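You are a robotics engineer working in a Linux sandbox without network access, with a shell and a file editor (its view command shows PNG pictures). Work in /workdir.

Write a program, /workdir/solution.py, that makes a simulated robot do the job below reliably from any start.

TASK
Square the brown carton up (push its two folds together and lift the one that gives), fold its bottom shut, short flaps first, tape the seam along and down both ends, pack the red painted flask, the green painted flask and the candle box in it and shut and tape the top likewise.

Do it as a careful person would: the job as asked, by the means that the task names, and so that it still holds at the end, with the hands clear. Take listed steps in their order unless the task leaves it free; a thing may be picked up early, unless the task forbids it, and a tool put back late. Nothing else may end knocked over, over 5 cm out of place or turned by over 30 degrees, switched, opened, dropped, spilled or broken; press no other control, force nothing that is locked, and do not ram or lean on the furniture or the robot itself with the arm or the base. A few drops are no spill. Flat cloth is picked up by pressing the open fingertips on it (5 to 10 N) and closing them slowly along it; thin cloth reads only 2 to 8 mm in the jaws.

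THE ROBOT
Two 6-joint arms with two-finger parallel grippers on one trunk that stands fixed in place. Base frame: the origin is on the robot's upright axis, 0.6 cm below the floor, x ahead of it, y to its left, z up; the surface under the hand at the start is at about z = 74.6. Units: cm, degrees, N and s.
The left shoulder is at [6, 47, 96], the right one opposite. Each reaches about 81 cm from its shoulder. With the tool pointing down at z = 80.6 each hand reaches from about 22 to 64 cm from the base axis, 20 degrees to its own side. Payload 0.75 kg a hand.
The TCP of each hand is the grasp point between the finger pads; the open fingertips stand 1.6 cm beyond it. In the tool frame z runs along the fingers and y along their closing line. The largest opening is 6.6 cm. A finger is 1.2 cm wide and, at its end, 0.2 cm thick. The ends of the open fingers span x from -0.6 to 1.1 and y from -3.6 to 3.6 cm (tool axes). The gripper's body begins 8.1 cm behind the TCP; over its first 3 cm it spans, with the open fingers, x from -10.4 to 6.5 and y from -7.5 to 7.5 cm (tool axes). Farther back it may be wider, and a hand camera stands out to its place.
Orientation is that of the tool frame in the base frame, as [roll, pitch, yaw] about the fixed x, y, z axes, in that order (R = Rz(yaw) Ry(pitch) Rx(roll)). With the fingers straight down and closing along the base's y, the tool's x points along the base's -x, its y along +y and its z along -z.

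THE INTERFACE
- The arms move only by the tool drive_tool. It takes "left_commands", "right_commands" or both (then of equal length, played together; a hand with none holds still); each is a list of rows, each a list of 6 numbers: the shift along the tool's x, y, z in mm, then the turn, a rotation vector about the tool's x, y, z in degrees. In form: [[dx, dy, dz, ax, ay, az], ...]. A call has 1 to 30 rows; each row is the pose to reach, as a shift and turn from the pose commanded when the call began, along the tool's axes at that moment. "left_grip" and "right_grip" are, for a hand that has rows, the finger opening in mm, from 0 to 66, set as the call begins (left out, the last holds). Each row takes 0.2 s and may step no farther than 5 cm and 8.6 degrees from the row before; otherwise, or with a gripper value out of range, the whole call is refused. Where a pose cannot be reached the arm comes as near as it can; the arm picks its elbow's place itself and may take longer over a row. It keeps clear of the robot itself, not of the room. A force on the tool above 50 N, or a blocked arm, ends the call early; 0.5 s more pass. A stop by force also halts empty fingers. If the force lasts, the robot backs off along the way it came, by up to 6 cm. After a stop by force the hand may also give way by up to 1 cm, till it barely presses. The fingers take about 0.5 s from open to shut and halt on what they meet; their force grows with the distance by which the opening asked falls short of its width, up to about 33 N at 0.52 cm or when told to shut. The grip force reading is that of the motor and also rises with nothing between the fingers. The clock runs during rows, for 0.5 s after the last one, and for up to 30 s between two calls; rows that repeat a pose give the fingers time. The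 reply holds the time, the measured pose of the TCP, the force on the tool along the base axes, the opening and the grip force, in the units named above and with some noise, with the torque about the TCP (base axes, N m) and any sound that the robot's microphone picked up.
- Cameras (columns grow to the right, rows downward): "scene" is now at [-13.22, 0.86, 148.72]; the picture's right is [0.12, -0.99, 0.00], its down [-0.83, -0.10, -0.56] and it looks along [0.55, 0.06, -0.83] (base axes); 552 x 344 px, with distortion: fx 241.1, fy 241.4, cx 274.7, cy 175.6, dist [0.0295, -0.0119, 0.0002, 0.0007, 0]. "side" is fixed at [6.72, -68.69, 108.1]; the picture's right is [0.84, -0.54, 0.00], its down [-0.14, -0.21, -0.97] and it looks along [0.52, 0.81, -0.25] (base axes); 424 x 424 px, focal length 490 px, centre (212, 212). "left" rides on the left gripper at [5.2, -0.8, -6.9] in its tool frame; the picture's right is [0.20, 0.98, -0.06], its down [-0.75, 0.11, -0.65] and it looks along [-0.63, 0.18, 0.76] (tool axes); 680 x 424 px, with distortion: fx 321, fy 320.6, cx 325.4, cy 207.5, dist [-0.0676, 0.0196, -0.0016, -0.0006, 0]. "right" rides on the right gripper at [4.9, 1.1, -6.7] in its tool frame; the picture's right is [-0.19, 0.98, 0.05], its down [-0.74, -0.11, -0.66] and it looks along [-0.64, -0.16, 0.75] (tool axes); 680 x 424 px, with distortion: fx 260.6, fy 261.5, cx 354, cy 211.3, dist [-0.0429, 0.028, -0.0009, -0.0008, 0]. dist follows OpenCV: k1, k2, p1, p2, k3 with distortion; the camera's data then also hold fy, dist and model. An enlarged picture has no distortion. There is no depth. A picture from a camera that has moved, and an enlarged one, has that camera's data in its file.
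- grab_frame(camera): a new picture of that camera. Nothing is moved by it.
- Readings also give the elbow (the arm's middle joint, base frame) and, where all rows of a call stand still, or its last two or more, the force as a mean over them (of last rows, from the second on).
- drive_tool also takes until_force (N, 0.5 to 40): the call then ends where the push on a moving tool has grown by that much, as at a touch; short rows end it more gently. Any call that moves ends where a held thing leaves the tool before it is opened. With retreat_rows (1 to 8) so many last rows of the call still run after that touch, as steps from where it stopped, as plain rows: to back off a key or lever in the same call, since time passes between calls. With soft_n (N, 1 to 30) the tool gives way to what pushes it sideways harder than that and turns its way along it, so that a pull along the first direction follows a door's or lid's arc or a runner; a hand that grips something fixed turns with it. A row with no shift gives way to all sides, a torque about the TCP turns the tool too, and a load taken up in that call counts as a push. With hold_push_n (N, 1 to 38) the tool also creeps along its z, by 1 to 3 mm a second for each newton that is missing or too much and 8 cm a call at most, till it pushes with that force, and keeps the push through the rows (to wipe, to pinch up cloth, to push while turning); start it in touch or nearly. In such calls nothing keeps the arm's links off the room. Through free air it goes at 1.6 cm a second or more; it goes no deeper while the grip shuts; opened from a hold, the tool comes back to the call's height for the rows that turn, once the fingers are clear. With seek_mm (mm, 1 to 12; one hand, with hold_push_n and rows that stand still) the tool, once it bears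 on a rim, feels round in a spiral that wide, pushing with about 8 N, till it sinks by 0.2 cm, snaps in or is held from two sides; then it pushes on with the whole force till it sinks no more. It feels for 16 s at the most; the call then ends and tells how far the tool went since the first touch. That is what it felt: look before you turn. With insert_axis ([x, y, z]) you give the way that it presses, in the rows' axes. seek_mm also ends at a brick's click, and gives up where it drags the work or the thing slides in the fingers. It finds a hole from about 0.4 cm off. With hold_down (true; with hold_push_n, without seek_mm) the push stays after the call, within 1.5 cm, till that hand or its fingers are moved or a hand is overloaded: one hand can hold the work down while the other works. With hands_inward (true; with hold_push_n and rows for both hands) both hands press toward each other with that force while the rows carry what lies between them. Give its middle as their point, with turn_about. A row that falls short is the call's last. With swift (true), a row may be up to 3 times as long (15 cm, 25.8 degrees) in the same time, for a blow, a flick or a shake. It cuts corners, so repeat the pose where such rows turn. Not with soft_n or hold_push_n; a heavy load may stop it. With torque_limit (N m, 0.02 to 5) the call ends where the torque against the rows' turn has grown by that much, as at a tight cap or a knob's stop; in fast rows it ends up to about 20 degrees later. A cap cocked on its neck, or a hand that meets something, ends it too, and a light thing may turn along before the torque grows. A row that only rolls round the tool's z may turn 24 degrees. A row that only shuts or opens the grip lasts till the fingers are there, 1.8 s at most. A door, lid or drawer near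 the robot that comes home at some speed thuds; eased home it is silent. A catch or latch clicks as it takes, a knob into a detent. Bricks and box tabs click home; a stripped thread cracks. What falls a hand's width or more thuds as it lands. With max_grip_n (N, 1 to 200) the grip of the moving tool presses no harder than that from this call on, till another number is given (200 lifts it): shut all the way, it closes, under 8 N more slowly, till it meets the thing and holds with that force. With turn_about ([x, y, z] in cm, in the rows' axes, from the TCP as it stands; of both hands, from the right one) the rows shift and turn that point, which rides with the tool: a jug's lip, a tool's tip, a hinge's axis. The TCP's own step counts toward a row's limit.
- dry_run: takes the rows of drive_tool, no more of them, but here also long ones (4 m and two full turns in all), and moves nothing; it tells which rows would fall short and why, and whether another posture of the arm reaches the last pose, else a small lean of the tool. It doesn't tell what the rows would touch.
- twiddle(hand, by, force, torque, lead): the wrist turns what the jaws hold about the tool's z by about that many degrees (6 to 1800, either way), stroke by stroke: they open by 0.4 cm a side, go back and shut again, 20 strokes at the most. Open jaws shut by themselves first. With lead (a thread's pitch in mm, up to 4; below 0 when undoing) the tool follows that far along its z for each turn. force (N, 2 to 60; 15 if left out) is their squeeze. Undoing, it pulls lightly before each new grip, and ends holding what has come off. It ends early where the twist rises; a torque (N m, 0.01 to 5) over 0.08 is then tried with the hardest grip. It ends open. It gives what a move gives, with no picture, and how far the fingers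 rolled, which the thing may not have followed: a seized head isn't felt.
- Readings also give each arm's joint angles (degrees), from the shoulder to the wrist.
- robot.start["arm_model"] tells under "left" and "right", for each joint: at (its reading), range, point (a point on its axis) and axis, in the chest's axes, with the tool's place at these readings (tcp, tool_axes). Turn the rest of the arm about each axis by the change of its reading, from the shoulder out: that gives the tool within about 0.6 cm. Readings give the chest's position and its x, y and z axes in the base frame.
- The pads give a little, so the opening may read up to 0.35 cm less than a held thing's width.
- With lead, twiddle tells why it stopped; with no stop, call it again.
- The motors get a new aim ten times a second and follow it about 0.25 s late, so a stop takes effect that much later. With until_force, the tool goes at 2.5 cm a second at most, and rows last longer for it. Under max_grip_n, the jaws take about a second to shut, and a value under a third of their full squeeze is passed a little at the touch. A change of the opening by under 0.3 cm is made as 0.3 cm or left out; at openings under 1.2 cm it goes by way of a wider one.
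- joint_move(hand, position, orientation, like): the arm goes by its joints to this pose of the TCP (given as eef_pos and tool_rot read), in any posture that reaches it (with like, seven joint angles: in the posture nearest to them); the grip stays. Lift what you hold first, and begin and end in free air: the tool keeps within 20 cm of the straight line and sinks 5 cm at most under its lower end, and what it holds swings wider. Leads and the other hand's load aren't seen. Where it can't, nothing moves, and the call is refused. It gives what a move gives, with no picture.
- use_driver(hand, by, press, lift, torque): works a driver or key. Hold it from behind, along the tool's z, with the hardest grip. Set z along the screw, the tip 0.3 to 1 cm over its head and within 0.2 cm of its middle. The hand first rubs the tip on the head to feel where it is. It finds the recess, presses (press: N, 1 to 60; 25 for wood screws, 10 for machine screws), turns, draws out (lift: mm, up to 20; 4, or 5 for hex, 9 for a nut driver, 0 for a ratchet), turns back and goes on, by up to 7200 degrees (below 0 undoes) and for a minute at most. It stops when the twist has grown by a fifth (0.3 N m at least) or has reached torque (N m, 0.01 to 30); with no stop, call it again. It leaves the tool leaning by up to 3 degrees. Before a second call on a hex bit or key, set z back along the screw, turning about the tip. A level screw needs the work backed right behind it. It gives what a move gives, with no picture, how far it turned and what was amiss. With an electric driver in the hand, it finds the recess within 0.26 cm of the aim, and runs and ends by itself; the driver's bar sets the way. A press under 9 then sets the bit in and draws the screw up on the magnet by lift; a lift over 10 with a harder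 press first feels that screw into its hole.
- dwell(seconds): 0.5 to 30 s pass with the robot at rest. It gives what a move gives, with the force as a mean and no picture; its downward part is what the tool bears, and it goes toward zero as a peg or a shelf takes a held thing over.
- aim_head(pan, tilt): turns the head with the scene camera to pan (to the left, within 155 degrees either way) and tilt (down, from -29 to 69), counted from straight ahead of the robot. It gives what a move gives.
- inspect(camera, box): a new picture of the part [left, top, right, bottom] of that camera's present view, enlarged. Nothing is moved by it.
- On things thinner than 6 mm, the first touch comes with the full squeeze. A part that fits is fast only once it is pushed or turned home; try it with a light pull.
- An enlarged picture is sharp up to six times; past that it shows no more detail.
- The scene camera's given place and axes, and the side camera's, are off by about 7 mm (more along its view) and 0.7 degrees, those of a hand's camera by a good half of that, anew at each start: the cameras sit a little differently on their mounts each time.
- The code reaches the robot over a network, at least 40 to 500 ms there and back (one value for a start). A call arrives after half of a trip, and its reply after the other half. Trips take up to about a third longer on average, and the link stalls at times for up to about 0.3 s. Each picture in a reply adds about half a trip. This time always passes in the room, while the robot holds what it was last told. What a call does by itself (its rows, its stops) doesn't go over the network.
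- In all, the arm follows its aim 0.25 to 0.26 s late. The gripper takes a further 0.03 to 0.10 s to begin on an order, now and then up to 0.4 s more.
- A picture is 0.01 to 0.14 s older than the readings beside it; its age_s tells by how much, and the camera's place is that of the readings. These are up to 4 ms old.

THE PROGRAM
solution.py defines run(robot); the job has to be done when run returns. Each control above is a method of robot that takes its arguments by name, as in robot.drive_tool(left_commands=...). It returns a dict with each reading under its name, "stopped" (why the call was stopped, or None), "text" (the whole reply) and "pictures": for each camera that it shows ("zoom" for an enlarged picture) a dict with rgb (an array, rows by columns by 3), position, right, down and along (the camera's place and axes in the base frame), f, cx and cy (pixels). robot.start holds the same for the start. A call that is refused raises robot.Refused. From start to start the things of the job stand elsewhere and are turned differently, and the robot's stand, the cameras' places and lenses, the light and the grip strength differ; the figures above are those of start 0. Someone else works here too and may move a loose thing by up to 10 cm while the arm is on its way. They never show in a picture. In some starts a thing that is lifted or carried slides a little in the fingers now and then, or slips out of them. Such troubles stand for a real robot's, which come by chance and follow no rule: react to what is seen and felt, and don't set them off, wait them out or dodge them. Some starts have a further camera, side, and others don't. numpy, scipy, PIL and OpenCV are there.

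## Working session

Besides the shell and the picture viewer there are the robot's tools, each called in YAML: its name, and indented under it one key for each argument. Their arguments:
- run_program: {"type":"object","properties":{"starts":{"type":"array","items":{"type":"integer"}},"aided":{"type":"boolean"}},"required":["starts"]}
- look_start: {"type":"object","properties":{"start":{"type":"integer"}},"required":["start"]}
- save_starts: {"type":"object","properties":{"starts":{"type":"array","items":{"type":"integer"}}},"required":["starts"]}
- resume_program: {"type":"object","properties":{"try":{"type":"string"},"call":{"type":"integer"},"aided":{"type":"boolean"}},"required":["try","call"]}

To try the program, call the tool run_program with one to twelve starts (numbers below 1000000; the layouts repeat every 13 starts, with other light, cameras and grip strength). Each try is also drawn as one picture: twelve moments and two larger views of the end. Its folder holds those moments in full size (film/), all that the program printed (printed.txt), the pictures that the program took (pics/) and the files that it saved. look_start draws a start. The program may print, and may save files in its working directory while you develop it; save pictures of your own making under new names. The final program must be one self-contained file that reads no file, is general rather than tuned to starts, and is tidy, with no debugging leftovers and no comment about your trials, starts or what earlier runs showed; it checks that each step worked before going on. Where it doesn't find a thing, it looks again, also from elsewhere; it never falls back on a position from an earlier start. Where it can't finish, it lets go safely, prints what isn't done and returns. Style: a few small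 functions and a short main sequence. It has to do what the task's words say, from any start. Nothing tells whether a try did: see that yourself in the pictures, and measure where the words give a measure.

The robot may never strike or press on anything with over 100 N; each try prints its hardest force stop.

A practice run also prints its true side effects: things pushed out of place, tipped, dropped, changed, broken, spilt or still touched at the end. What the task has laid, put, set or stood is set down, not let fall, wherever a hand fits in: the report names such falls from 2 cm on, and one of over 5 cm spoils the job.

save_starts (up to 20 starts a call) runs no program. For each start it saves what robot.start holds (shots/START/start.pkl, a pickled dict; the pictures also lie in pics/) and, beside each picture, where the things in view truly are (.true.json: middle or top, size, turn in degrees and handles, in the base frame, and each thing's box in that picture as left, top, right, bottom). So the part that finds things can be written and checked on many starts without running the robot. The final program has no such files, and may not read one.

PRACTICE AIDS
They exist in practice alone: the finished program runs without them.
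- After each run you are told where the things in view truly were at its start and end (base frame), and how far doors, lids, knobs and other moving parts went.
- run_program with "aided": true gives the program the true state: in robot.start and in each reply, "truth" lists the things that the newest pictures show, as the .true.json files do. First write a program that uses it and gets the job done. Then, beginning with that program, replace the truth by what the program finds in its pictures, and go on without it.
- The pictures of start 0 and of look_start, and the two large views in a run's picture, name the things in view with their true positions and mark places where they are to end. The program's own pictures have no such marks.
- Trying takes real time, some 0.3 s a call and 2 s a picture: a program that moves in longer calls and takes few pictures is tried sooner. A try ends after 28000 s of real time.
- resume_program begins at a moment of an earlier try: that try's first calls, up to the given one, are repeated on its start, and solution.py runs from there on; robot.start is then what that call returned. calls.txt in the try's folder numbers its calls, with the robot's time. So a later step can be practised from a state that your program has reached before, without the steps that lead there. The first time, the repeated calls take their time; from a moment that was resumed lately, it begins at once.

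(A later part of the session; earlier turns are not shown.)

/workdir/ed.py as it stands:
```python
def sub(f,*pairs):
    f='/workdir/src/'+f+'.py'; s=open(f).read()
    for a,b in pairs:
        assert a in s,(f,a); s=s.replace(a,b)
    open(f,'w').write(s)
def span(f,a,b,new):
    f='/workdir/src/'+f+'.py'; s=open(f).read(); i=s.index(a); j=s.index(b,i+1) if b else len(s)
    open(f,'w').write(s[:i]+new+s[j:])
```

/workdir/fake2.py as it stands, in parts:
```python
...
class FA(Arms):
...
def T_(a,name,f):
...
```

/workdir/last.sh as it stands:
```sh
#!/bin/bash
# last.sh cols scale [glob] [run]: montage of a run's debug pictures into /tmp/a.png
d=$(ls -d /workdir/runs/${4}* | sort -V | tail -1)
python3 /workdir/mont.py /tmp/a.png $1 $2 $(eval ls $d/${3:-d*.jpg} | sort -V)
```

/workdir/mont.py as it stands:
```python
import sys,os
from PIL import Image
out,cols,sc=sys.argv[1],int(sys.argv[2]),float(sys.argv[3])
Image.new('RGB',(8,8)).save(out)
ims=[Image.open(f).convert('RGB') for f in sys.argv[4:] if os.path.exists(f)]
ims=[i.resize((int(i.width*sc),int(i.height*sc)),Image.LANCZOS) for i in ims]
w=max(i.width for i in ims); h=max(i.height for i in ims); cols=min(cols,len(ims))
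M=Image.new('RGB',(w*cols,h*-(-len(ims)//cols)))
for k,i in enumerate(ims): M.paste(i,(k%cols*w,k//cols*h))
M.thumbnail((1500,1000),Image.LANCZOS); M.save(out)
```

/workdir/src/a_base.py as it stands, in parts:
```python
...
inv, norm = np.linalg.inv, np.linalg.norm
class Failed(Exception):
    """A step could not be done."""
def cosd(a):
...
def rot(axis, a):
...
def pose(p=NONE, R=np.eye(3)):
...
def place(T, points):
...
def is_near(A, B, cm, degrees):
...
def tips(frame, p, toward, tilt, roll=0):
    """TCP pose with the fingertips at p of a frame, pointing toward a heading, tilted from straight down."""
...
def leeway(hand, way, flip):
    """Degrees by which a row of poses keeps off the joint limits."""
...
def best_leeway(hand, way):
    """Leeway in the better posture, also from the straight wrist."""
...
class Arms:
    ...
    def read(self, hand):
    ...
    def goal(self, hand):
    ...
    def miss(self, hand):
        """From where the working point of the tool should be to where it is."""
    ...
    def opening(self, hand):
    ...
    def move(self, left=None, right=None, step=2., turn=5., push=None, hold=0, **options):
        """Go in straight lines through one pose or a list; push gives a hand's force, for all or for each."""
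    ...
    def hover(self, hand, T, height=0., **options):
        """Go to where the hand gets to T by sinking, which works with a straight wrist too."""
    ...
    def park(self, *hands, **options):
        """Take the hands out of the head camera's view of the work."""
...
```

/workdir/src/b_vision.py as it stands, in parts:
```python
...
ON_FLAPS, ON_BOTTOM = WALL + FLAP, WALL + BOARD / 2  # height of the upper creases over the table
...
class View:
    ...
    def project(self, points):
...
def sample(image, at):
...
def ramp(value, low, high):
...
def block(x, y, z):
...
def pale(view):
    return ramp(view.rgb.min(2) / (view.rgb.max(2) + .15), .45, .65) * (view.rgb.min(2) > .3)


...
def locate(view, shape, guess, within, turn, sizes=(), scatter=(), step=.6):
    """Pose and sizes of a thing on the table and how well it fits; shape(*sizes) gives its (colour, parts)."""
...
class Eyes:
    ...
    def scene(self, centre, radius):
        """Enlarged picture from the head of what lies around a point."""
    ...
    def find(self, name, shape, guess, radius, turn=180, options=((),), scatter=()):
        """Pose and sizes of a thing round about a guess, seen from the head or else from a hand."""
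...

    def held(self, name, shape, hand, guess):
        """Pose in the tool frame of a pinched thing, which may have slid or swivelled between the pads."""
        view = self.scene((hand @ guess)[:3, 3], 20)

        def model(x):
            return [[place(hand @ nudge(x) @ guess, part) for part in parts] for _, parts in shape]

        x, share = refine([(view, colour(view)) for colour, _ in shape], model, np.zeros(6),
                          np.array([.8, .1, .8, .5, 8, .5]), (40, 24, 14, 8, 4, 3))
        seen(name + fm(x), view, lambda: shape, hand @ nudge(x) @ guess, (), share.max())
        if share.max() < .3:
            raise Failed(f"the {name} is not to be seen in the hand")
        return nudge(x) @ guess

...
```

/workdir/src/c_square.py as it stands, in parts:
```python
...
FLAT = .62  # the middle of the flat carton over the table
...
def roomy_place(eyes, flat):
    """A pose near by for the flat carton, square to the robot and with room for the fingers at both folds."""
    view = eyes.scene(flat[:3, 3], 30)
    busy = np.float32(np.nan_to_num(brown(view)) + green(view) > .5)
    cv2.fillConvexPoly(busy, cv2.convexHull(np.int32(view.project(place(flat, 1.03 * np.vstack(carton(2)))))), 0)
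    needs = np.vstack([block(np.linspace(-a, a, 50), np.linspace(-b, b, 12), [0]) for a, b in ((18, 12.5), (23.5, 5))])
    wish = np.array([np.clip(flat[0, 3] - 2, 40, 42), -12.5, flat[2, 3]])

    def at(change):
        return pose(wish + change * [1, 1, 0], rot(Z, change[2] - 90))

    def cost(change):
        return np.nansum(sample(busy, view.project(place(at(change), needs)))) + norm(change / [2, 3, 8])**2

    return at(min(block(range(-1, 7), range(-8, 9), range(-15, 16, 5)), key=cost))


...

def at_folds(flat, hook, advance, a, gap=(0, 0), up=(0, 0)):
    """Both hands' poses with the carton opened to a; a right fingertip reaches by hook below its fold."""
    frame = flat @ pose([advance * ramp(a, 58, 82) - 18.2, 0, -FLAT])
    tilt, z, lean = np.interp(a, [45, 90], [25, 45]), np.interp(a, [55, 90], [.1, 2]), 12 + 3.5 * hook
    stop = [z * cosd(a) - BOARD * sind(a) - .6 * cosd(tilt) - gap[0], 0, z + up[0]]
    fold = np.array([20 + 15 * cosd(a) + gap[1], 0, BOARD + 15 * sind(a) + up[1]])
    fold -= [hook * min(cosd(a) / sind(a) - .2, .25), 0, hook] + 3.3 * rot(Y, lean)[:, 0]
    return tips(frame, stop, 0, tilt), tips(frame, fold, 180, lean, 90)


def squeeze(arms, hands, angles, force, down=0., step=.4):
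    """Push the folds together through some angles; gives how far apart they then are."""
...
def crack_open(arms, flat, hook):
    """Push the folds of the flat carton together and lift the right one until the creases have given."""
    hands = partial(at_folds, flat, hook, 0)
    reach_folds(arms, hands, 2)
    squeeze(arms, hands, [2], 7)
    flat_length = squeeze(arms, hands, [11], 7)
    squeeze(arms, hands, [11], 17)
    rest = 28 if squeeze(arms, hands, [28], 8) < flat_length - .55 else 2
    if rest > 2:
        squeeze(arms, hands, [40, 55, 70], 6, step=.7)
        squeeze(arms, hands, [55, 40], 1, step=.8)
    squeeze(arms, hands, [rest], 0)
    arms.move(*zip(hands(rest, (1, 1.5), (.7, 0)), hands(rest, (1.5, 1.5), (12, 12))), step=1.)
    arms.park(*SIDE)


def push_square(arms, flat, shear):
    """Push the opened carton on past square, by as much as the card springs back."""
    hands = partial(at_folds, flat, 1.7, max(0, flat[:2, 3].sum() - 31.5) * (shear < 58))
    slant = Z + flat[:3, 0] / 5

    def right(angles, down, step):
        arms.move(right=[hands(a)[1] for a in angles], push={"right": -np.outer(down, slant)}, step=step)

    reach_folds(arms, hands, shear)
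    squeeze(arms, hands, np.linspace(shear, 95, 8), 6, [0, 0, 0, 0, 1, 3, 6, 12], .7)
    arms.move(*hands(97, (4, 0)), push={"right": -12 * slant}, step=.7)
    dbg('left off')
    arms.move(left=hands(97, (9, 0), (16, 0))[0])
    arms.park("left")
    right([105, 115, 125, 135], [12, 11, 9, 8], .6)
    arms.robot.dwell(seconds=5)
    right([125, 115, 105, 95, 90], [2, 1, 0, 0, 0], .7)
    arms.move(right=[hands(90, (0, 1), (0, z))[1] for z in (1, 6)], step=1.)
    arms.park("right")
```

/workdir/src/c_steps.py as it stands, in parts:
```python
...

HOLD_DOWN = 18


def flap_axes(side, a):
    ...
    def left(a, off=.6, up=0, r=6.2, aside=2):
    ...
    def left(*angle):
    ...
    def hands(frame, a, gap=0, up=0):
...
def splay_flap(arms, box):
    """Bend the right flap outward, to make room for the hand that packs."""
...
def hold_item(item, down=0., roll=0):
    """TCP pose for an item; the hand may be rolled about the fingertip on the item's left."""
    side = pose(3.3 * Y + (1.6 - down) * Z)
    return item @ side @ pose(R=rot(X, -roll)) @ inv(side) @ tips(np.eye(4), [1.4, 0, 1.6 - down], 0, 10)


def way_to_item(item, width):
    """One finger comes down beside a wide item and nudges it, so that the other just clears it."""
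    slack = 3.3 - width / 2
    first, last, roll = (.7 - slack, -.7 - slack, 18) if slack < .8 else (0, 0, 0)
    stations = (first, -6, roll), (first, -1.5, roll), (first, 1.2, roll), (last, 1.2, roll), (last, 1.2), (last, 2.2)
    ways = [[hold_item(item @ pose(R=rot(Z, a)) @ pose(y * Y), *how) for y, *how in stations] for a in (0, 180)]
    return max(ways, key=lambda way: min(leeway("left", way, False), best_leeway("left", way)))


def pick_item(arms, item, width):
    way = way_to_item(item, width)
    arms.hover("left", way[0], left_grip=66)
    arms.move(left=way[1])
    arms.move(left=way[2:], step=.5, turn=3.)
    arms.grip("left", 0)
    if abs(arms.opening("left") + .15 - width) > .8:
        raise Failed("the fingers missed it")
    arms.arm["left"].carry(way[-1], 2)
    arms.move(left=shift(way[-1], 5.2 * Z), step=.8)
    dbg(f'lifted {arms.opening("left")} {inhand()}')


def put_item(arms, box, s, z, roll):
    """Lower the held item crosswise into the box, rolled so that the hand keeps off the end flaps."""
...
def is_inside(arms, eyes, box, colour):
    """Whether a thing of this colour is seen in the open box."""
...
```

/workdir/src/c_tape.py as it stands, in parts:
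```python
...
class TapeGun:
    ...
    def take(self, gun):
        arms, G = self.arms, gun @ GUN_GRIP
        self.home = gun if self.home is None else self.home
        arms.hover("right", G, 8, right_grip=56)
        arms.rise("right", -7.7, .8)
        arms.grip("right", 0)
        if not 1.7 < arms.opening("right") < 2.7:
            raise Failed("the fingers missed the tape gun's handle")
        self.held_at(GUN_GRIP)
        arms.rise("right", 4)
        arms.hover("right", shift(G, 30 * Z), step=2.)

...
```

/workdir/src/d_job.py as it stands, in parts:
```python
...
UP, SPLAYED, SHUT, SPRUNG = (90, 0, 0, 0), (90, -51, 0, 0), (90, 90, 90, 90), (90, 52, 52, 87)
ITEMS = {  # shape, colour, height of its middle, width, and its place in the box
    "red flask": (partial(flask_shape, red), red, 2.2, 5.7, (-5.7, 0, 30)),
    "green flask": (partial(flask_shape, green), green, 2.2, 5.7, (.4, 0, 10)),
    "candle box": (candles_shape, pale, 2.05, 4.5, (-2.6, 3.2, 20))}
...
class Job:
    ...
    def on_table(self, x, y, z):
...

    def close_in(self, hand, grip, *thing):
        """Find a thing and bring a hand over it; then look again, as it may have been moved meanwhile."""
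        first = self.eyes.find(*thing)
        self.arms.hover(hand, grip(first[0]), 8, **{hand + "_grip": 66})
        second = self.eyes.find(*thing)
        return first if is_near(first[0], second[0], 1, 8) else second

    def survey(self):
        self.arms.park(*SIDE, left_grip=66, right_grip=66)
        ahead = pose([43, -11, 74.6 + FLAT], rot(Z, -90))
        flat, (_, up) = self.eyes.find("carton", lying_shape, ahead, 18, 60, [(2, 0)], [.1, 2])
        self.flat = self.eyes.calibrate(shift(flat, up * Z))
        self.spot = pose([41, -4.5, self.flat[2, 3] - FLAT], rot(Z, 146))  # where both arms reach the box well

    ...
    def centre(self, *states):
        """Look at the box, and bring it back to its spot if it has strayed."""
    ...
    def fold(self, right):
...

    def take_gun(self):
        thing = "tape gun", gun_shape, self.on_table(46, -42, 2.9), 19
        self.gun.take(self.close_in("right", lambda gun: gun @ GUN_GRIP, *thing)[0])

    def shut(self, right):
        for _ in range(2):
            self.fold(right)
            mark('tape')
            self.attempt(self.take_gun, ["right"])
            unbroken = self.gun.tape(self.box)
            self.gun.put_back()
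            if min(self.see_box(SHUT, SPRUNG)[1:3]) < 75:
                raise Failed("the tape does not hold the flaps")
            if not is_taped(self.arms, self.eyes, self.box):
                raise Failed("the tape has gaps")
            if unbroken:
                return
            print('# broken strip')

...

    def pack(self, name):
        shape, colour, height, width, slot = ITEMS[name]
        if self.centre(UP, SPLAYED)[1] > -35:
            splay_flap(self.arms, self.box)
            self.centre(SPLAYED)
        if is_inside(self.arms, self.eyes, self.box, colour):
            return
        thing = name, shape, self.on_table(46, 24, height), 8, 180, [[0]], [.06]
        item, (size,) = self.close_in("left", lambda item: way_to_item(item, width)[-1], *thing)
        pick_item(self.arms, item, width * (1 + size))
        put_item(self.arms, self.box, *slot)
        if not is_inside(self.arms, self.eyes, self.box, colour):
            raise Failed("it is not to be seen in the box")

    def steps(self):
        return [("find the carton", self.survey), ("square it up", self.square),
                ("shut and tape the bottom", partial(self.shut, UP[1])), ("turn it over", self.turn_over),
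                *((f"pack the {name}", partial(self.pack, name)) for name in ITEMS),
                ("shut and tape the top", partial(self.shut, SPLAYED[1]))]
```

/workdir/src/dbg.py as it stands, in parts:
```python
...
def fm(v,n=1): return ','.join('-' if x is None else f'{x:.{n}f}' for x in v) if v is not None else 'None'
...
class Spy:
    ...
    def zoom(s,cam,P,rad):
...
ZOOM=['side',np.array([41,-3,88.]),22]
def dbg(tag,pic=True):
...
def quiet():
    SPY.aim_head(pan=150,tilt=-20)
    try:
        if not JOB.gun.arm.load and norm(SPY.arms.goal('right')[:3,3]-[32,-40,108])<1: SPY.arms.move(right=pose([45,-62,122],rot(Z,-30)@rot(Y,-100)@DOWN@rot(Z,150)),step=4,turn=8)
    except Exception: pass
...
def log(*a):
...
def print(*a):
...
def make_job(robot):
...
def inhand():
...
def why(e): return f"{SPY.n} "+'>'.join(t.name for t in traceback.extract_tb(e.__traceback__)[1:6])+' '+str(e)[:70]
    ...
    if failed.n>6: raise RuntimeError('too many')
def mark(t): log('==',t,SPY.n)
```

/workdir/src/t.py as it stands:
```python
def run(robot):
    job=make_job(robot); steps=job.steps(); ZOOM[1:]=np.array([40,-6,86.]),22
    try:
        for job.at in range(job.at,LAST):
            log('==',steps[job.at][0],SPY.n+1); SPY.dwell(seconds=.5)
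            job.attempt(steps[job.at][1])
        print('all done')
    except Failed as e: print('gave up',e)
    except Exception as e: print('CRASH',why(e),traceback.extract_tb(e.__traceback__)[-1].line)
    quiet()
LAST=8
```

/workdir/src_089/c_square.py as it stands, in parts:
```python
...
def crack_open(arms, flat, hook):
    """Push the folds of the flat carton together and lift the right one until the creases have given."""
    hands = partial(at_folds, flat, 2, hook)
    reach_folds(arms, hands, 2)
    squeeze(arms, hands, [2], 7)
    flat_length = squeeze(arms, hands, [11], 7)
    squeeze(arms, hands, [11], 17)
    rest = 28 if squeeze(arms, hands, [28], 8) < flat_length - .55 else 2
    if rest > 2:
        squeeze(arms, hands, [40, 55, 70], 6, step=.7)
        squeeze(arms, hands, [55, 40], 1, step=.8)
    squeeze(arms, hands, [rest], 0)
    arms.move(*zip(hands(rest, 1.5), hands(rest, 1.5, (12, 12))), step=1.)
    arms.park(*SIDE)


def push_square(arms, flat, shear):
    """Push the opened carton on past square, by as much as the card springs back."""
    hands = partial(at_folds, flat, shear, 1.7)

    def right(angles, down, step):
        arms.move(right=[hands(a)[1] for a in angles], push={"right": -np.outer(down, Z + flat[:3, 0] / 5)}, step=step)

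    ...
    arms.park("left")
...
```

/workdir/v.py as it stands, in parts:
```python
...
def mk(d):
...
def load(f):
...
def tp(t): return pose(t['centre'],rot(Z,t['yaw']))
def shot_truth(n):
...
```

```bash
cd /workdir && for s in 17 18 22; do grep -E "^(sq 70|sq 95|left off)" runs/090_start$s/log.txt | cut -c1-120; done; ./last.sh 3 .75 "d0{105,119,121,123}.jpg" 090_start20
```

```text
sq 70 6 [85] C 40.5,-4.7,74.2 -91.0 1 l-0.5,-0.4,-0.2 r-0.4,1.0,0.2 
sq 95 6 [99] C 40.3,-2.2,74.2 -89.0 2 l-0.0,0.9,-1.2 r0.1,0.4,0.1 
left off [101] C 39.8,-0.6,73.9 -89.0 0 W85 l0.0,-0.2,-0.1 r-0.5,0.6,-0.1 
sq 70 6 [88] C 42.3,-4.4,75.3 -92.0 2 W77 l-0.3,-0.5,-0.2 r-0.3,0.7,0.3 
sq 95 6 [102] C 42.2,-3.0,75.4 -91.0 2 W92 t0,0,1,0 l-0.2,0.7,-1.2 r0.2,0.0,0.2 
left off [104] C 41.7,-1.3,75.0 -90.0 0 W89 l-0.0,-0.1,-0.1 r-0.4,0.7,0.0 
sq 70 6 [85] C 40.0,-4.9,74.9 -88.0 2 W76 l-0.6,-0.5,-0.3 r-0.5,0.9,0.2 
sq 95 6 [99] C 40.1,-2.1,74.8 -87.0 2 W88 l-0.0,0.9,-1.3 r0.2,0.1,0.1 
left off [101] C 39.6,-0.5,74.5 -87.0 0 W84 l-0.1,-0.0,-0.2 r-0.3,0.4,-0.1 
```

View /tmp/a.png

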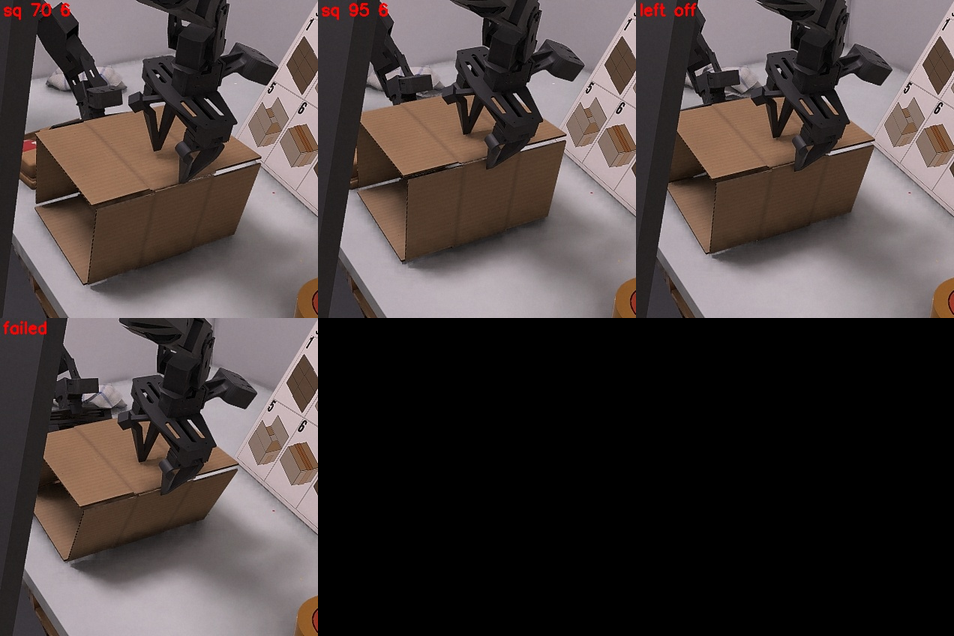

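```bash
cd /workdir && for d in runs/084_start[28] runs/088_start1[3-6] runs/089_start1[49] runs/090_start{17,18,22}; do echo "$(basename $d): $(grep -m1 -B1 '^sq 95' $d/log.txt | sed -E 's/\[[0-9]+\]//; s/# carton//; s/ [bt][0-9-]+,[^ ]*//g' | tr '\n' ' ') -> $(grep -m1 -A2 '^sq 95' $d/log.txt | grep -m1 '# carton' | cut -d' ' -f4-)"; done; ./last.sh 4 .6 "d0{309s,312s,322}.jpg" 090_start17; cp /tmp/a.png /tmp/b.png; python3 mont.py /tmp/a.png 4 .6 runs/090_start17/d0{309s,312s,322}.jpg runs/090_start18/d0{273s,307s,310s,315}.jpg runs/090_start22/d0{272s,306s}.jpg $(grep -m2 "^# inside" runs/090_start22/log.txt | sed -E 's/.*\[([0-9]+)\].*/runs\/090_start22\/d0\1s.jpg/') $(grep "^# inside" runs/090_start17/log.txt | tail -1 | sed -E 's/.*\[([0-9]+)\].*/runs\/090_start17\/d0\1s.jpg/'); grep "# area" runs/090_start17/log.txt | tail -3
```

```text
084_start2:   43.3,-12.9,75.6 -89 (21.38) s0.92 sq 95 6  C 42.7,-8.5,75.4 -88.0 2 W91 l0.3,1.0,-1.3 r-0.1,0.4,0.2   -> 43.0,-18.7,75.6 -88 (91.99) s0.87
084_start8:   41.2,-11.7,74.7 -90 (24.41) s0.95 sq 95 6  C 41.1,-9.3,74.4 -87.0 2 W93 l-0.3,0.7,-1.2 r-0.2,0.5,0.2   -> 41.0,-18.4,74.7 -89 (91.65) s0.82
088_start13:   44.3,-10.2,75.3 -89 (25.49) s0.96 sq 95 6  C 44.6,-9.0,75.1 -89.0 2 W84 l0.3,1.2,-1.4 r0.3,-0.6,0.1   -> 44.0,-14.8,75.3 -89 (80.51) s0.90
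088_start14:   41.5,-15.3,75.0 -85 (24.74) s0.98 sq 95 6  C 40.5,-8.4,74.9 -83.0 2 W88 l0.4,1.4,-1.4 r0.3,0.1,0.4   -> 41.3,-18.8,75.0 -84 (92.08) s0.94
088_start15:   42.9,-12.1,75.7 -88 (23.96) s0.92 sq 95 6  C 42.5,-9.1,75.1 -88.0 0 W92 l-0.4,0.6,-1.2 r-0.1,0.5,-0.0   -> 42.7,-18.6,75.7 -88 (91.86) s0.87
088_start16:   41.5,-9.6,74.2 -78 (24.08) s0.95 sq 95 6  C 40.6,-9.4,74.3 -78.0 4 W95 l0.2,0.4,-0.6 r-0.2,0.2,0.3   -> 42.6,-18.5,74.2 -79 (92.18) s0.92
089_start14:   41.7,-15.2,75.0 -86 (25.18) s0.96 sq 95 6  C 40.6,-9.0,74.9 -84.0 2 W92 l-0.2,0.9,-1.3 r-0.1,0.7,0.3   -> 41.5,-18.9,75.0 -85 (92.11) s0.94
089_start19:   42.9,-10.1,75.2 -85 (24.84) s0.97 sq 95 6  C 42.8,-9.4,75.2 -85.0 3 W93 l0.1,0.9,-1.2 r-0.3,0.5,0.3   -> 43.2,-18.6,75.2 -86 (91.97) s0.94
090_start17:   41.1,-11.6,74.3 -89 (24.20) s0.97 sq 95 6  C 40.3,-2.2,74.2 -89.0 2 l-0.0,0.9,-1.2 r0.1,0.4,0.1   -> 40.9,-10.9,74.3 -88 (90.11) s0.77
090_start18:   41.9,-12.7,75.5 -93 (24.37) s0.94 sq 95 6  C 42.2,-3.0,75.4 -91.0 2 W92 l-0.2,0.7,-1.2 r0.2,0.0,0.2   -> 41.8,-12.4,75.5 -91 (89.74) s0.60
090_start22:   40.8,-11.6,75.1 -88 (23.74) s0.97 sq 95 6  C 40.1,-2.1,74.8 -87.0 2 W88 l-0.0,0.9,-1.3 r0.2,0.1,0.1   -> 40.4,-11.3,75.1 -87 (89.84) s0.69
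# area 23 25 4
# area 21 27 5
# area 14 12 47
```

View /tmp/a.png

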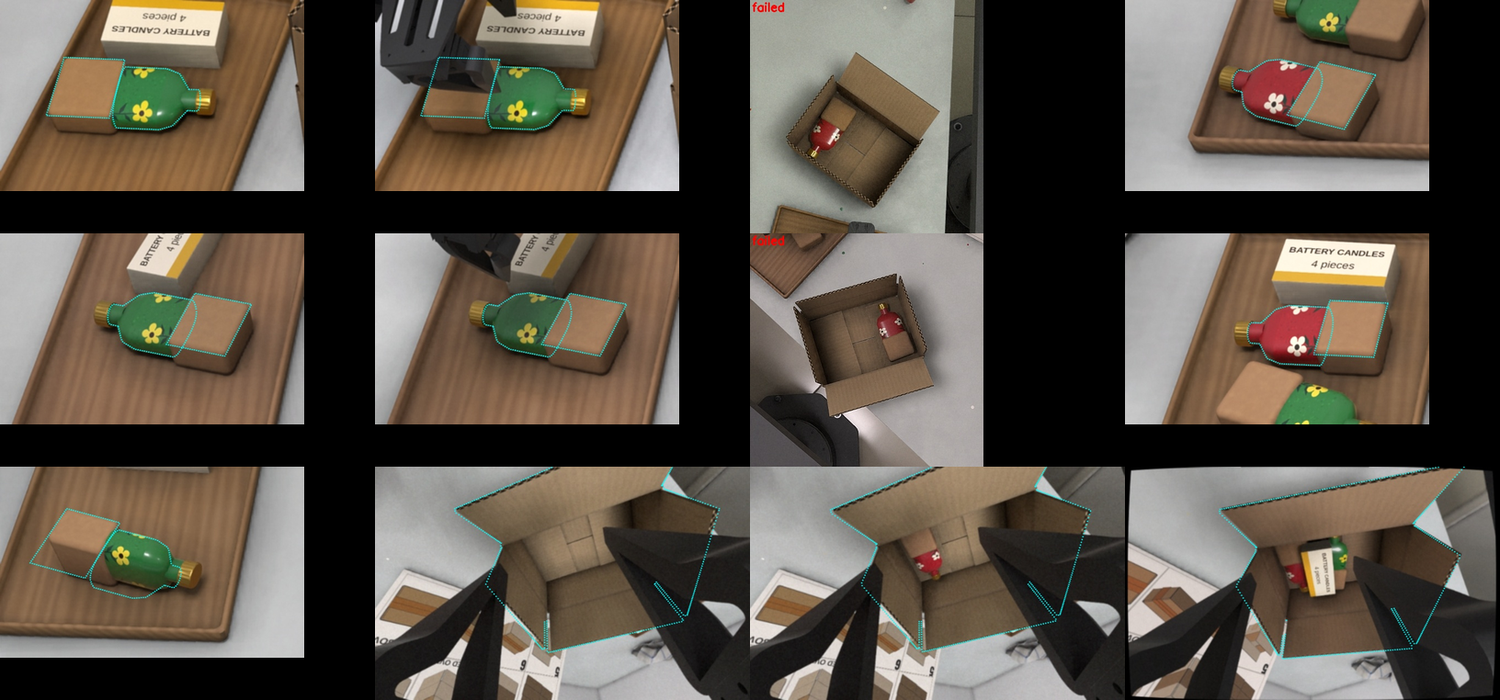

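```bash
cd /workdir
cat > /tmp/e1.py <<'E'
exec(open('/workdir/v.py').read())
for r in('17','18','22'):
    for f in sorted(glob.glob(f'/workdir/runs/090_start{r}/v*.pkl')):
        D=pickle.load(open(f,'rb'))
        if D['name']!='inside': continue
        v=mk(D['view']); v.rgb=np.float32(v.rgb); P=v.project(place(D['T'],block(range(-9,10),range(-7,7),[4-ON_BOTTOM])))
        c=np.array([sample(v.rgb[...,i],P) for i in range(3)]).T; o=np.log((c[:,0]+.02)/(c[:,2]+.02)); b=c[:,2]
        top=np.argsort(-b)[:20]
        print(r,f[-8:-4],'median o %.2f b %.2f | top20 o %.2f b %.2f'%(np.median(o),np.median(b),np.median(o[top]),b[top].min()))
E
python3 /tmp/e1.py | awk 'NR<=9||NR>=14' | head -13
```

```text
17 0272 median o 0.46 b 0.33 | top20 o 0.45 b 0.46
17 0300 median o 0.47 b 0.27 | top20 o 0.46 b 0.46
17 0306 median o 0.47 b 0.26 | top20 o 0.46 b 0.46
17 0333 median o 0.46 b 0.26 | top20 o 0.45 b 0.46
17 0366 median o 0.49 b 0.22 | top20 o 0.48 b 0.45
17 0372 median o 0.48 b 0.23 | top20 o 0.46 b 0.45
17 0400 median o 0.46 b 0.26 | top20 o 0.12 b 1.05
18 0270 median o 0.50 b 0.34 | top20 o 0.50 b 0.46
18 0298 median o 0.51 b 0.27 | top20 o 0.50 b 0.45
22 0269 median o 0.40 b 0.37 | top20 o 0.40 b 0.53
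22 0297 median o 0.42 b 0.30 | top20 o 0.40 b 0.52
22 0303 median o 0.42 b 0.29 | top20 o 0.40 b 0.51
22 0324 median o 0.42 b 0.28 | top20 o 0.40 b 0.52
```

```bash
cd /workdir && python3 - <<'E'
exec(open('/workdir/ed.py').read())
sub('b_vision',("    return ramp(view.rgb.min(2) / (view.rgb.max(2) + .15), .45, .65) * (view.rgb.min(2) > .3)","    return np.float32(view.rgb[..., 2] > np.maximum(.7, .75 * view.rgb[..., 0]))"),
('''    def held(self,''','''    def confirm(self, name, shape, T, radius):
        """Look whether a thing has been moved while the arm was on its way."""
        found, _, share = locate(self.scene(T[:3, 3], radius + 10), shape, T, 12, 180, step=np.clip(radius / 16, .6, 1))
        log('# confirm', fm((found - T)[:2, 3]), f'{share:.2f}')
        if share > .3 and not is_near(T, found, 1.5, 12):
            raise Failed(f"the {name} has been moved")

    def held(self,'''))
sub('c_square',('-12.5, flat[2, 3]])','-12, flat[2, 3]])'),
('''def at_folds(flat, hook, advance, a, gap=(0, 0), up=(0, 0)):
    """Both hands' poses with the carton opened to a; a right fingertip reaches by hook below its fold."""
    frame = flat @ pose([advance * ramp(a, 58, 82) - 18.2, 0, -FLAT])
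''','''def at_folds(flat, first, hook, a, gap=(0, 0), up=(0, 0)):
    """Both hands' poses with the carton opened from first to a; a right fingertip reaches by hook below its fold."""
    advance = (flat[1, 3] + 19) * ramp(a, max(first, 62), 90)  # away from the tray, as the left hand leans lower
    frame = flat @ pose([advance - 18.2, 0, -FLAT])
'''),('at_folds, flat, hook, 0)','at_folds, flat, 2, hook)'),('at_folds, flat, 1.7, max(0, flat[:2, 3].sum() - 31.5) * (shear < 58))','at_folds, flat, shear, 1.7)'),
('''    arms.move(*hands(97, (4, 0)), push={"right": -12 * slant}, step=.7)
''','''    lag = (arms.miss("right") - arms.miss("left")) @ flat[:3, 0]
    squeeze(arms, hands, [96], 6 + 1.5 * np.clip(lag, 0, 3), 15)
    arms.move(*hands(98, (4, 0), (1, 0)), push={"right": -15 * slant}, step=.7)
'''),('[12, 11, 9, 8]','[14, 12, 9, 8]'))
span('c_steps','def way_to_item(','    arms.hover("left", way[0], left_grip=66)','''def handiest(ways):
    return max(ways, key=lambda way: min(leeway("left", way, False), best_leeway("left", way)))


def make_room(arms, item, width, others):
    """Wedge the shut fingers into a gap beside the item that is too narrow for them; tells whether there was one."""
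    def gap(u, side):
        p = tuple(place(item, [u, side * width / 2, 0])[:2])
        return min([9] + [-cv2.pointPolygonTest(cv2.convexHull(np.float32(part[:, :2])), p, True) for part in others])

    along = np.arange(-2.5, 2.6, .5)
    (tight, side), (wide, _) = sorted((min(gap(u, side) for u in along), side) for side in (1, -1))
    log(f'# gaps {tight:.1f} {wide:.1f}')
    if tight > 2.2:
        return False
    u = min(along, key=lambda u: abs(gap(u, side) - 1.8) + abs(u) / 20)
    y, away = side * (width + gap(u, side)) / 2, (-side if wide > 4.5 else side) * (2.1 - gap(u, side) / 2)
    stations = (0, 8), (0, 3), (0, .7), (.3, -.4), (1, -.4), (.5, .2), (.5, 8)
    way = handiest([[tips(item, [u, y + k * away, z], a, 10) for k, z in stations] for a in (0, 180)])
    arms.hover("left", way[0], left_grip=0)
    arms.move(left=way[1])
    steps(arms, way[2:-1])
    arms.move(left=way[-1])
    arms.park("left")
    return True


def way_to_item(item, width):
    """One finger comes down beside a wide item and nudges it, so that the other just clears it."""
    slack = 3.3 - width / 2
    first, last, roll = (.7 - slack, -.7 - slack, 18) if slack < .8 else (0, 0, 0)
    stations = (first, -6, roll), (first, -1.5, roll), (first, 1.2, roll), (last, 1.2, roll), (last, 1.2), (last, 2.2)
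    return handiest([[hold_item(item @ pose(R=rot(Z, a)) @ pose(y * Y), *how) for y, *how in stations] for a in (0, 180)])


def pick_item(arms, way, width):
''')
sub('c_steps',('    arms.move(left=way[2:], step=.5, turn=3.)\n    arms.grip','    steps(arms, way[2:])\n    arms.grip'),("""    dbg(f'lifted {arms.opening("left")} {inhand()}')""","""    dbg(f'lifted {arms.opening("left")} {inhand()}');tray()"""))
span('d_job','    def close_in(','    def survey(','''    def see_item(self, name):
        """Pose, width and parts of a thing that is to be packed."""
        shape, _, height, width, _ = ITEMS[name]
        T, (size,) = self.eyes.find(name, shape, self.on_table(46, 24, height), 8, 180, [[0]], [.06])
        return T, width * (1 + size), [place(T, part) for _, parts in shape(size) for part in parts]

''')
span('d_job','    def take_gun(','    def shut(','''    def take_gun(self):
        self.gun.take(self.eyes.find("tape gun", gun_shape, self.on_table(46, -42, 2.9), 19)[0])

''')
span('d_job','    def pack(','    def steps(','''    def pick(self, name):
        for _ in range(5):
            item, width, _ = self.see_item(name)
            others = [part for other in [*ITEMS][[*ITEMS].index(name) + 1:] for part in self.see_item(other)[2]]
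            if not make_room(self.arms, item, width, others):
                way = way_to_item(item, width)
                self.arms.hover("left", way[-1], 9, left_grip=66)
                self.eyes.confirm(name, ITEMS[name][0], item, 8)
                return pick_item(self.arms, way, width)
        raise Failed("there is no room for the fingers beside it")

    def pack(self, name):
        _, colour, _, _, slot = ITEMS[name]
        if self.centre(UP, SPLAYED)[1] > -35:
            splay_flap(self.arms, self.box)
            self.centre(SPLAYED)
        mark('pick')
        if not is_inside(self.arms, self.eyes, self.box, colour):
            self.pick(name)
            put_item(self.arms, self.box, *slot)
            if not is_inside(self.arms, self.eyes, self.box, colour):
                raise Failed("it is not to be seen in the box")

''')
sub('c_tape',('''        self.home = gun if self.home is None else self.home
        arms.hover("right", G, 8, right_grip=56)
''','''        arms.hover("right", G, 8, right_grip=56)
        self.eyes.confirm("tape gun", gun_shape, gun, 19)
        self.home = gun if self.home is None else self.home
'''))
sub('dbg',('def mark(t)','''FINE=0
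def tray():
    SPY.zoom('scene',SPY.arms.goal('left')[:3,3],14); p=SPY.pics['zoom']; cv2.imwrite(f'd{SPY.n:04d}t.jpg',p['rgb'][...,::-1])
    parts=[f"{k[:1]} {fm(v['centre'])} {v['yaw']:.0f} t{v['tilt']};" for k,v in sorted(SPY.truth.items()) if 'flask' in k or 'candle' in k or 'tray' in k]
    log('  tray',SPY.n,*[p for p in parts if p not in getattr(tray,'last',[])],'miss',fm(SPY.arms.miss('left'))); tray.last=parts
def steps(arms,way):
    if FINE:
        for T in way: arms.move(left=T,step=.5,turn=3.); tray()
    else: arms.move(left=way,step=.5,turn=3.); tray()
def mark(t)'''))
E
cat > src/t2.py <<'E'
def run(robot):
    global FINE; FINE=1
    job=make_job(robot); ZOOM[0]=None
    try:
        for name in NAMES:
            job.pick(name); put_item(job.arms,job.box,*ITEMS[name][-1])
    except Exception as e: print('CRASH',why(e),traceback.extract_tb(e.__traceback__)[-1].line)
    quiet()
NAMES=['red flask']
E
grep -n -m1 -A1 "# inside" runs/090_start22/log.txt | cut -c1-60; sed -n '268,272p' runs/090_start22/calls.txt | cut -c1-60; ./mk.sh src/t2.py 090_start22 270
```

```text
59:# inside [269] 41.6,-2.9,83.7 147 (90,-51,0,0) s0.00
60-  items red 14.7,-26.6,-7.2 31 0; gre 20.6,-21.7,-7.2 15 
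268 631.4 s drive_tool
269 631.6 s grab_frame
270 635.2 s drive_tool
271 635.4 s inspect
272 637.0 s inspect
```

resume_program:
  try: "090_start22"
  call: 270
  aided: true

```text
start 22: the program ran to its end; ended at 773 s after 95 calls; force stops 0; side effects: none; picture: runs/091_start22/film.png
truly, at the start (base frame, cm): brown carton middle [41.9, -3.5, 74.5], turned -82.0 degrees; red painted flask middle [43.5, 27.5, 76.5], turned 88.0 degrees; brown carton inside top [38.0, -4.1, 82.2], turned -82.0 degrees; green painted flask middle [35.9, 26.5, 76.5], turned -108.0 degrees; candle box middle [50.1, 26.5, 76.4], turned -93.0 degrees; brown carton left bottom flap middle [33.6, -2.1, 75.2], turned to 0.0 degrees (shut 90.0, open 0.0); brown carton front bottom flap middle [33.6, -4.6, 74.5], turned to 0.0 degrees (shut 90.0, open 0.0); order tray middle [43.5, 27.5, 75.2], turned -92.0 degrees; brown carton left wall middle [41.5, -1.0, 75.2], turned to 2.0 degrees (shut 90.0, open 0.0); brown carton back bottom flap middle [35.6, -19.5, 75.4], turned to 0.0 degrees (shut 90.0, open 0.0); brown carton left top flap middle [49.5, 0.0, 75.2], turned to 0.0 degrees (shut 90.0, open 0.0); brown carton back wall middle [43.9, -18.4, 75.4], turned to 178.0 degrees (shut 90.0, open 0.0); brown carton front top flap middle [50.2, -2.4, 74.5], turned to 0.0 degrees (shut 90.0, open 0.0); brown carton right bottom flap middle [36.3, -21.9, 74.8], turned to -0.0 degrees (shut 90.0, open 0.0); brown carton right wall middle [44.2, -20.9, 74.8], turned to 2.0 degrees (shut 90.0, open 0.0); brown carton back top flap middle [52.2, -17.3, 75.4], turned to 0.0 degrees (shut 90.0, open 0.0)
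truly, at the end (base frame, cm): brown carton middle [45.4, 3.3, 79.1], turned -33.0 degrees; red painted flask middle [46.8, 27.2, 76.5], turned 86.0 degrees; brown carton inside top [41.2, -3.2, 75.1], turned -33.0 degrees; green painted flask middle [38.2, 26.8, 76.5], turned -110.0 degrees; candle box middle [54.2, 25.8, 76.4], turned -99.0 degrees; order tray middle [47.1, 27.1, 75.2], turned -94.0 degrees; checked cloth middle [56.9, 52.9, 76.4], its own corners [[63.7, 53.4, 77.4], [63.5, 45.8, 74.5], [63.8, 47.8, 77.2], [51.4, 63.0, 74.4]], 22% lying open; brown carton left top flap middle [32.8, 2.2, 87.1], turned to -0.0 degrees (shut 90.0, open 0.0); brown carton front top flap middle [45.4, 3.3, 87.5], turned to -0.5 degrees (shut 90.0, open 0.0)
truly, parts that move: brown carton left bottom flap turns from 90 (shut) to 0 (open) degrees: 0 at the start, 0 to 94.6 on the way, 89.8 at the end; brown carton front bottom flap turns from 90 (shut) to 0 (open) degrees: 0 at the start, -1.2 to 90.5 on the way, 90.2 at the end; brown carton left wall turns from 90 (shut) to 0 (open) degrees: 2 at the start, 2 to 135 on the way, 88.2 at the end; brown carton back bottom flap turns from 90 (shut) to 0 (open) degrees: 0 at the start, -1.9 to 90.3 on the way, 90.2 at the end; brown carton left top flap turns from 90 (shut) to 0 (open) degrees: 0 at the start, 0 to 0 on the way, -0 at the end; brown carton back wall turns from 90 (shut) to 0 (open) degrees: 178 at the start, 45 to 178 on the way, 91.8 at the end; brown carton front top flap turns from 90 (shut) to 0 (open) degrees: 0 at the start, -2.5 to 2.4 on the way, -0.5 at the end; brown carton right bottom flap turns from 90 (shut) to 0 (open) degrees: -0 at the start, -0.1 to 107.6 on the way, 89.8 at the end
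CRASH 363 pick there is no room for the fingers beside it raise Failed("there is no room for the fingers beside it")
  TXT 365 right hand out of reach, : row 22 (row 22: joint 4 at its end (1 is at the shoulder); short by 1.0 cm and 6.0 degrees)
```

```bash
cd /workdir && head -32 runs/091_start22/log.txt | cut -c1-170; grep gaps runs/091_start22/log.txt | tr '\n' ' '; python3 mont.py /tmp/a.png 4 .7 $(ls runs/091_start22/d*t.jpg | head -8)
```

```text
# red flask [275] 43.5,27.9,76.7 88 (-0.05) s0.60
# green flask [277] 35.9,26.9,76.7 -107 (-0.06) s0.70
# candle box [279] 50.0,27.0,76.5 -93 (0.02) s0.99
# gaps 1.0 1.5
  tray 283 c 50.1,26.5,76.4 -93 t0; g 35.9,26.5,76.5 -108 t0; o 43.5,27.5,75.2 -92 t0; r 43.5,27.5,76.5 88 t0; miss -0.2,0.2,-0.3
  tray 285 c 50.1,26.6,76.4 -93 t0; g 35.5,26.6,76.5 -108 t0; miss -0.0,0.2,-0.1
  tray 287 g 34.8,26.7,76.5 -107 t0; o 43.4,27.5,75.2 -92 t0; miss 0.0,0.2,-0.1
  tray 289 miss 0.1,-0.0,0.0
# red flask [293] 43.4,27.9,76.7 88 (-0.05) s0.61
# green flask [295] 34.8,27.1,76.7 -106 (-0.06) s0.68
# candle box [297] 49.9,27.0,76.5 -93 (0.02) s0.99
# gaps 1.5 2.1
  tray 301 miss -0.1,0.0,-0.2
  tray 303 c 50.6,26.4,76.4 -94 t0; g 35.3,26.7,76.5 -107 t0; o 44.0,27.3,75.2 -92 t0; r 44.0,27.3,76.5 87 t0; miss 0.0,-0.2,0.0
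  tray 305 c 51.4,26.3,76.4 -95 t0; g 35.9,26.8,76.5 -108 t0; o 44.7,27.4,75.2 -93 t0; r 44.6,27.4,76.5 87 t0; miss -0.1,-0.1,-0.0
  tray 307 miss -0.0,0.2,-0.3
# red flask [311] 44.6,27.8,76.7 87 (-0.05) s0.61
# green flask [313] 35.9,27.2,76.7 -107 (-0.06) s0.71
# candle box [315] 51.3,26.8,76.5 -94 (0.02) s0.99
# gaps 1.7 2.2
  tray 319 miss -0.1,0.1,-0.2
  tray 321 c 51.8,26.2,76.4 -95 t0; g 36.3,26.8,76.5 -108 t0; o 45.2,27.3,75.2 -93 t0; r 45.1,27.3,76.5 86 t0; miss 0.1,-0.1,0.1
  tray 323 c 52.6,26.1,76.4 -97 t0; g 36.9,26.9,76.5 -109 t0; o 45.8,27.3,75.2 -94 t0; r 45.7,27.3,76.5 86 t0; miss -0.1,0.1,-0.1
  tray 325 miss -0.2,0.3,-0.1
# red flask [329] 45.6,27.8,76.7 86 (-0.05) s0.60
# green flask [331] 36.9,27.3,76.7 -108 (-0.06) s0.67
# candle box [333] 52.4,26.5,76.5 -96 (0.02) s0.99
# gaps 1.8 2.2
  tray 337 miss -0.2,0.0,-0.2
  tray 339 c 52.9,26.0,76.4 -97 t0; g 37.2,26.8,76.5 -109 t0; o 46.1,27.2,75.2 -94 t0; r 45.9,27.2,76.5 86 t0; miss 0.0,-0.2,0.1
  tray 341 c 53.5,25.9,76.4 -99 t0; g 37.5,26.9,76.5 -110 t0; o 46.4,27.2,75.2 -94 t0; r 46.3,27.2,76.5 85 t0; miss -0.0,-0.0,0.1
  tray 343 miss -0.1,0.1,-0.2
# gaps 1.0 1.5 # gaps 1.5 2.1 # gaps 1.7 2.2 # gaps 1.8 2.2 # gaps 2.1 2.2 
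```

View /tmp/a.png

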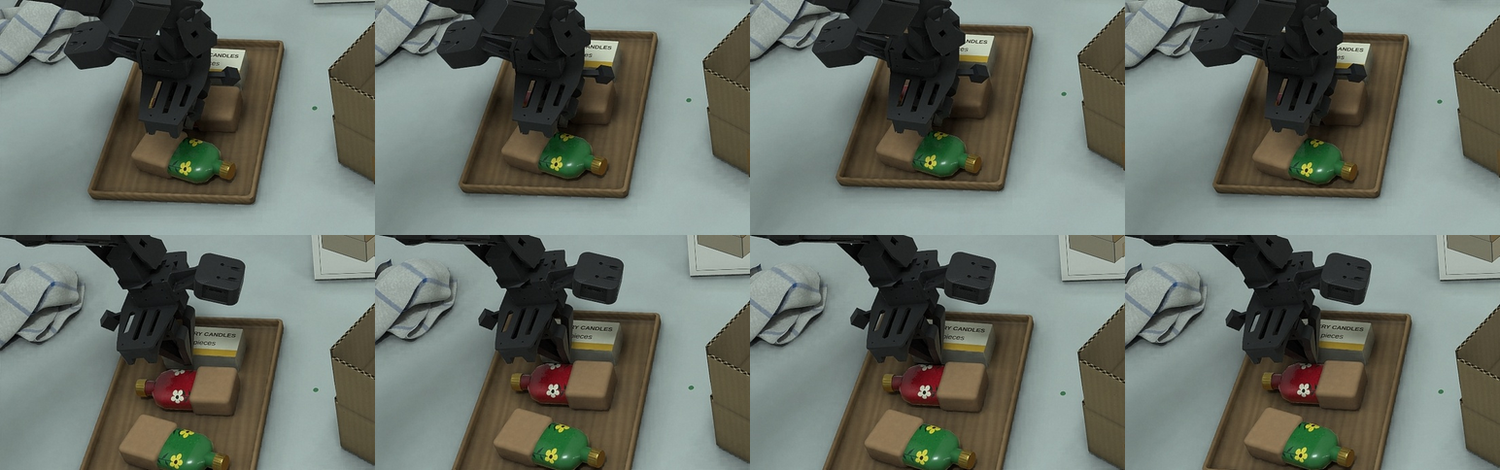

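```bash
cd /workdir && python3 - <<'E'
exec(open('/workdir/ed.py').read())
sub('c_steps',('''the hand may be rolled about the fingertip on the item's left."""
    side = pose(3.3 * Y + (1.6 - down) * Z)''','''the hand may be rolled about a fingertip, which lifts the other one."""
    side = pose(3.3 * np.sign(roll) * Y + (1.6 - down) * Z)'''))
span('c_steps','def make_room(','def pick_item(','''def gap_beside(item, y, others, x=0.):
    """How far the parts of other things are from a point on an item's side."""
    p = tuple(place(item, [x, y, 0])[:2])
    return min([9] + [-cv2.pointPolygonTest(cv2.convexHull(np.float32(part[:, :2])), p, True) for part in others])


def make_room(arms, item, width, neighbour):
    """Wedge the shut fingers in beside an item and push its neighbour away."""
    side = np.sign(place(inv(item), np.vstack(neighbour))[:, 1].mean())
    gap = partial(gap_beside, item, side * width / 2, neighbour)
    x = min(GRIP_SPAN, key=lambda x: abs(gap(x) - 1.6) + abs(x) / 20)
    stations = [(gap(x) / 2, z) for z in (8, 3, .7)] + [(gap(x) / 2 + .4, -.3), (3, -.3), (2, .3), (2, 8)]
    way = handiest([[tips(item, [x, side * (width / 2 + y), z], a, 10) for y, z in stations] for a in (0, 180)])
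    arms.hover("left", way[0], left_grip=0)
    arms.move(left=way[1])
    steps(arms, way[2:-1])
    arms.move(left=way[-1])
    arms.park("left")


def way_to_item(item, width, gap, side):
    """One finger goes into the gap on a wide item's tighter side and nudges it, so that the other just clears it."""
    slack = 3.3 - width / 2
    first, last, roll = (np.clip(gap / 2 - .2, .3, .7) - slack, -.7 - slack, 18) if slack < .8 else (0, 0, 0)
    stations = [(first, down, roll) for down in (-6, -1.5, .7)]
    stations += [((2 * first + last) / 3, 1.2, roll), (last, 1.2, roll), (last, 1.2, 0), (last, 2.2, 0)]
    return handiest([[hold_item(item @ pose(side * y * Y, rot(Z, a)), down, side * cosd(a) * roll)
                      for y, down, roll in stations] for a in (0, 180)])


''')
sub('c_steps',('HOLD_DOWN = 18\n','HOLD_DOWN = 18\nGRIP_SPAN = np.linspace(-2.5, 2.5, 11)  # where the fingers may lie along an item\n'))
span('d_job','    def pick(','    def pack(','''    def pick(self, name):
        for tries_left in 2, 1, 0:
            item, width, _ = self.see_item(name)
            others = [self.see_item(other)[2] for other in [*ITEMS][[*ITEMS].index(name) + 1:]]
            tight, wide = sorted((min(gap_beside(item, side * width / 2, sum(others, []), x) for x in GRIP_SPAN), side)
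                                 for side in (1, -1))
            log(f'# gaps {tight[0]:.1f} {wide[0]:.1f}')
            if wide[0] > 2.6 or not tries_left:
                break
            make_room(self.arms, item, width, others[0])
        way = way_to_item(item, width, *tight)
        self.arms.hover("left", way[-1], 9, left_grip=66)
        self.eyes.confirm(name, ITEMS[name][0], item, 8)
        pick_item(self.arms, way, width)

''')
E
cat > /tmp/e2.py <<'E'
exec(open('/workdir/fake2.py').read())
tray=dbg
def steps(a,w): a.move(left=w,step=.5,turn=3.)
for n in range(13):
    t=shot_truth(n); I=[[v for k,v in t.items() if k.startswith(p) and 'gun' not in k][0] for p in('red','gre','can')]; print(n,end=' ')
    P=[[place(tp(v),p) for _,ps in it[0](v['size'][1]/it[3]-1) for p in ps] for v,it in zip(I,ITEMS.values())]
    for i,v in enumerate(I):
        a=FA(); a.width=w=v['size'][1]; item=tp(v)
        tight,wide=sorted((min(gap_beside(item,s*w/2,sum(P[i+1:],[]),x) for x in GRIP_SPAN),s) for s in(1,-1))
        if wide[0]<2.6: T_(a,'ROOM',lambda:make_room(a,item,w,P[1]))
        way=way_to_item(item,w,*tight); T_(a,'%.1f/%.1f'%(tight[0],wide[0]),lambda:(a.hover('left',way[-1],9),pick_item(a,way,w)))
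    print()
E
python3 /tmp/e2.py; sed -i "s/^NAMES=.*/NAMES=['red flask','green flask']/" src/t2.py; sed -i 's/rot(Z,-30)@rot(Y,-100)@DOWN@rot(Z,150)),step=4,turn=8)/rot(Z,-30)@rot(Y,-100)@DOWN@rot(Z,150)),step=4)/; s/SPY.arms.move(right=pose(\[45,-62/SPY.arms.fly(right=pose([45,-62/' src/dbg.py; ./mk.sh src/t2.py 090_start22 270
```

```text
0 2.0/8.2 l33@4,e93 |1.4/7.6 l24@1,e68 |9.0/9.0 l22@1,e67 |
1 ROOM l33@4,e89 |2.4/2.4 l23@1,e66 |9.0/9.0 l13@5,e98 |9.0/9.0 l20@1,e65 |
2 1.6/3.1 l17@1,e52 |9.0/9.0 l15@5,e101 |9.0/9.0 l14@1,e48 |
3 1.7/3.1 l28@5,e97 |9.0/9.0 l33@4,e102 |9.0/9.0 l26@1,e78 |
4 1.5/7.4 l33@4,e100 |1.5/7.4 l31@1,e84 |9.0/9.0 l29@1,e83 |
5 3.4/8.9 l32@1,e84 |1.2/6.8 l16@1,e50 |9.0/9.0 l16@1,e53 |
6 1.2/2.9 l17@1,e53 |9.0/9.0 l28@5,e100 |9.0/9.0 l16@1,e56 |
7 1.7/7.5 l22@5,e104 |1.3/7.0 l27@5,e93 |9.0/9.0 l33@4,e100 |
8 2.0/8.1 l31@1,e83 |2.2/8.2 l17@1,e55 |9.0/9.0 l14@1,e52 |
9 ROOM l33@4,e104 |1.0/1.6 l26@5,e95 |8.7/9.0 l33@4,e97 |9.0/9.0 l30@1,e84 |
10 3.2/8.8 l30@1,e82 |3.4/9.0 l19@1,e60 |9.0/9.0 l15@1,e55 |
11 1.8/2.7 l32@1,e86 |9.0/9.0 l33@4,e102 |9.0/9.0 l33@1,e92 |
12 3.3/8.8 l33@1,e91 |2.6/8.1 l18@1,e60 |9.0/9.0 l13@1,e54 |
```

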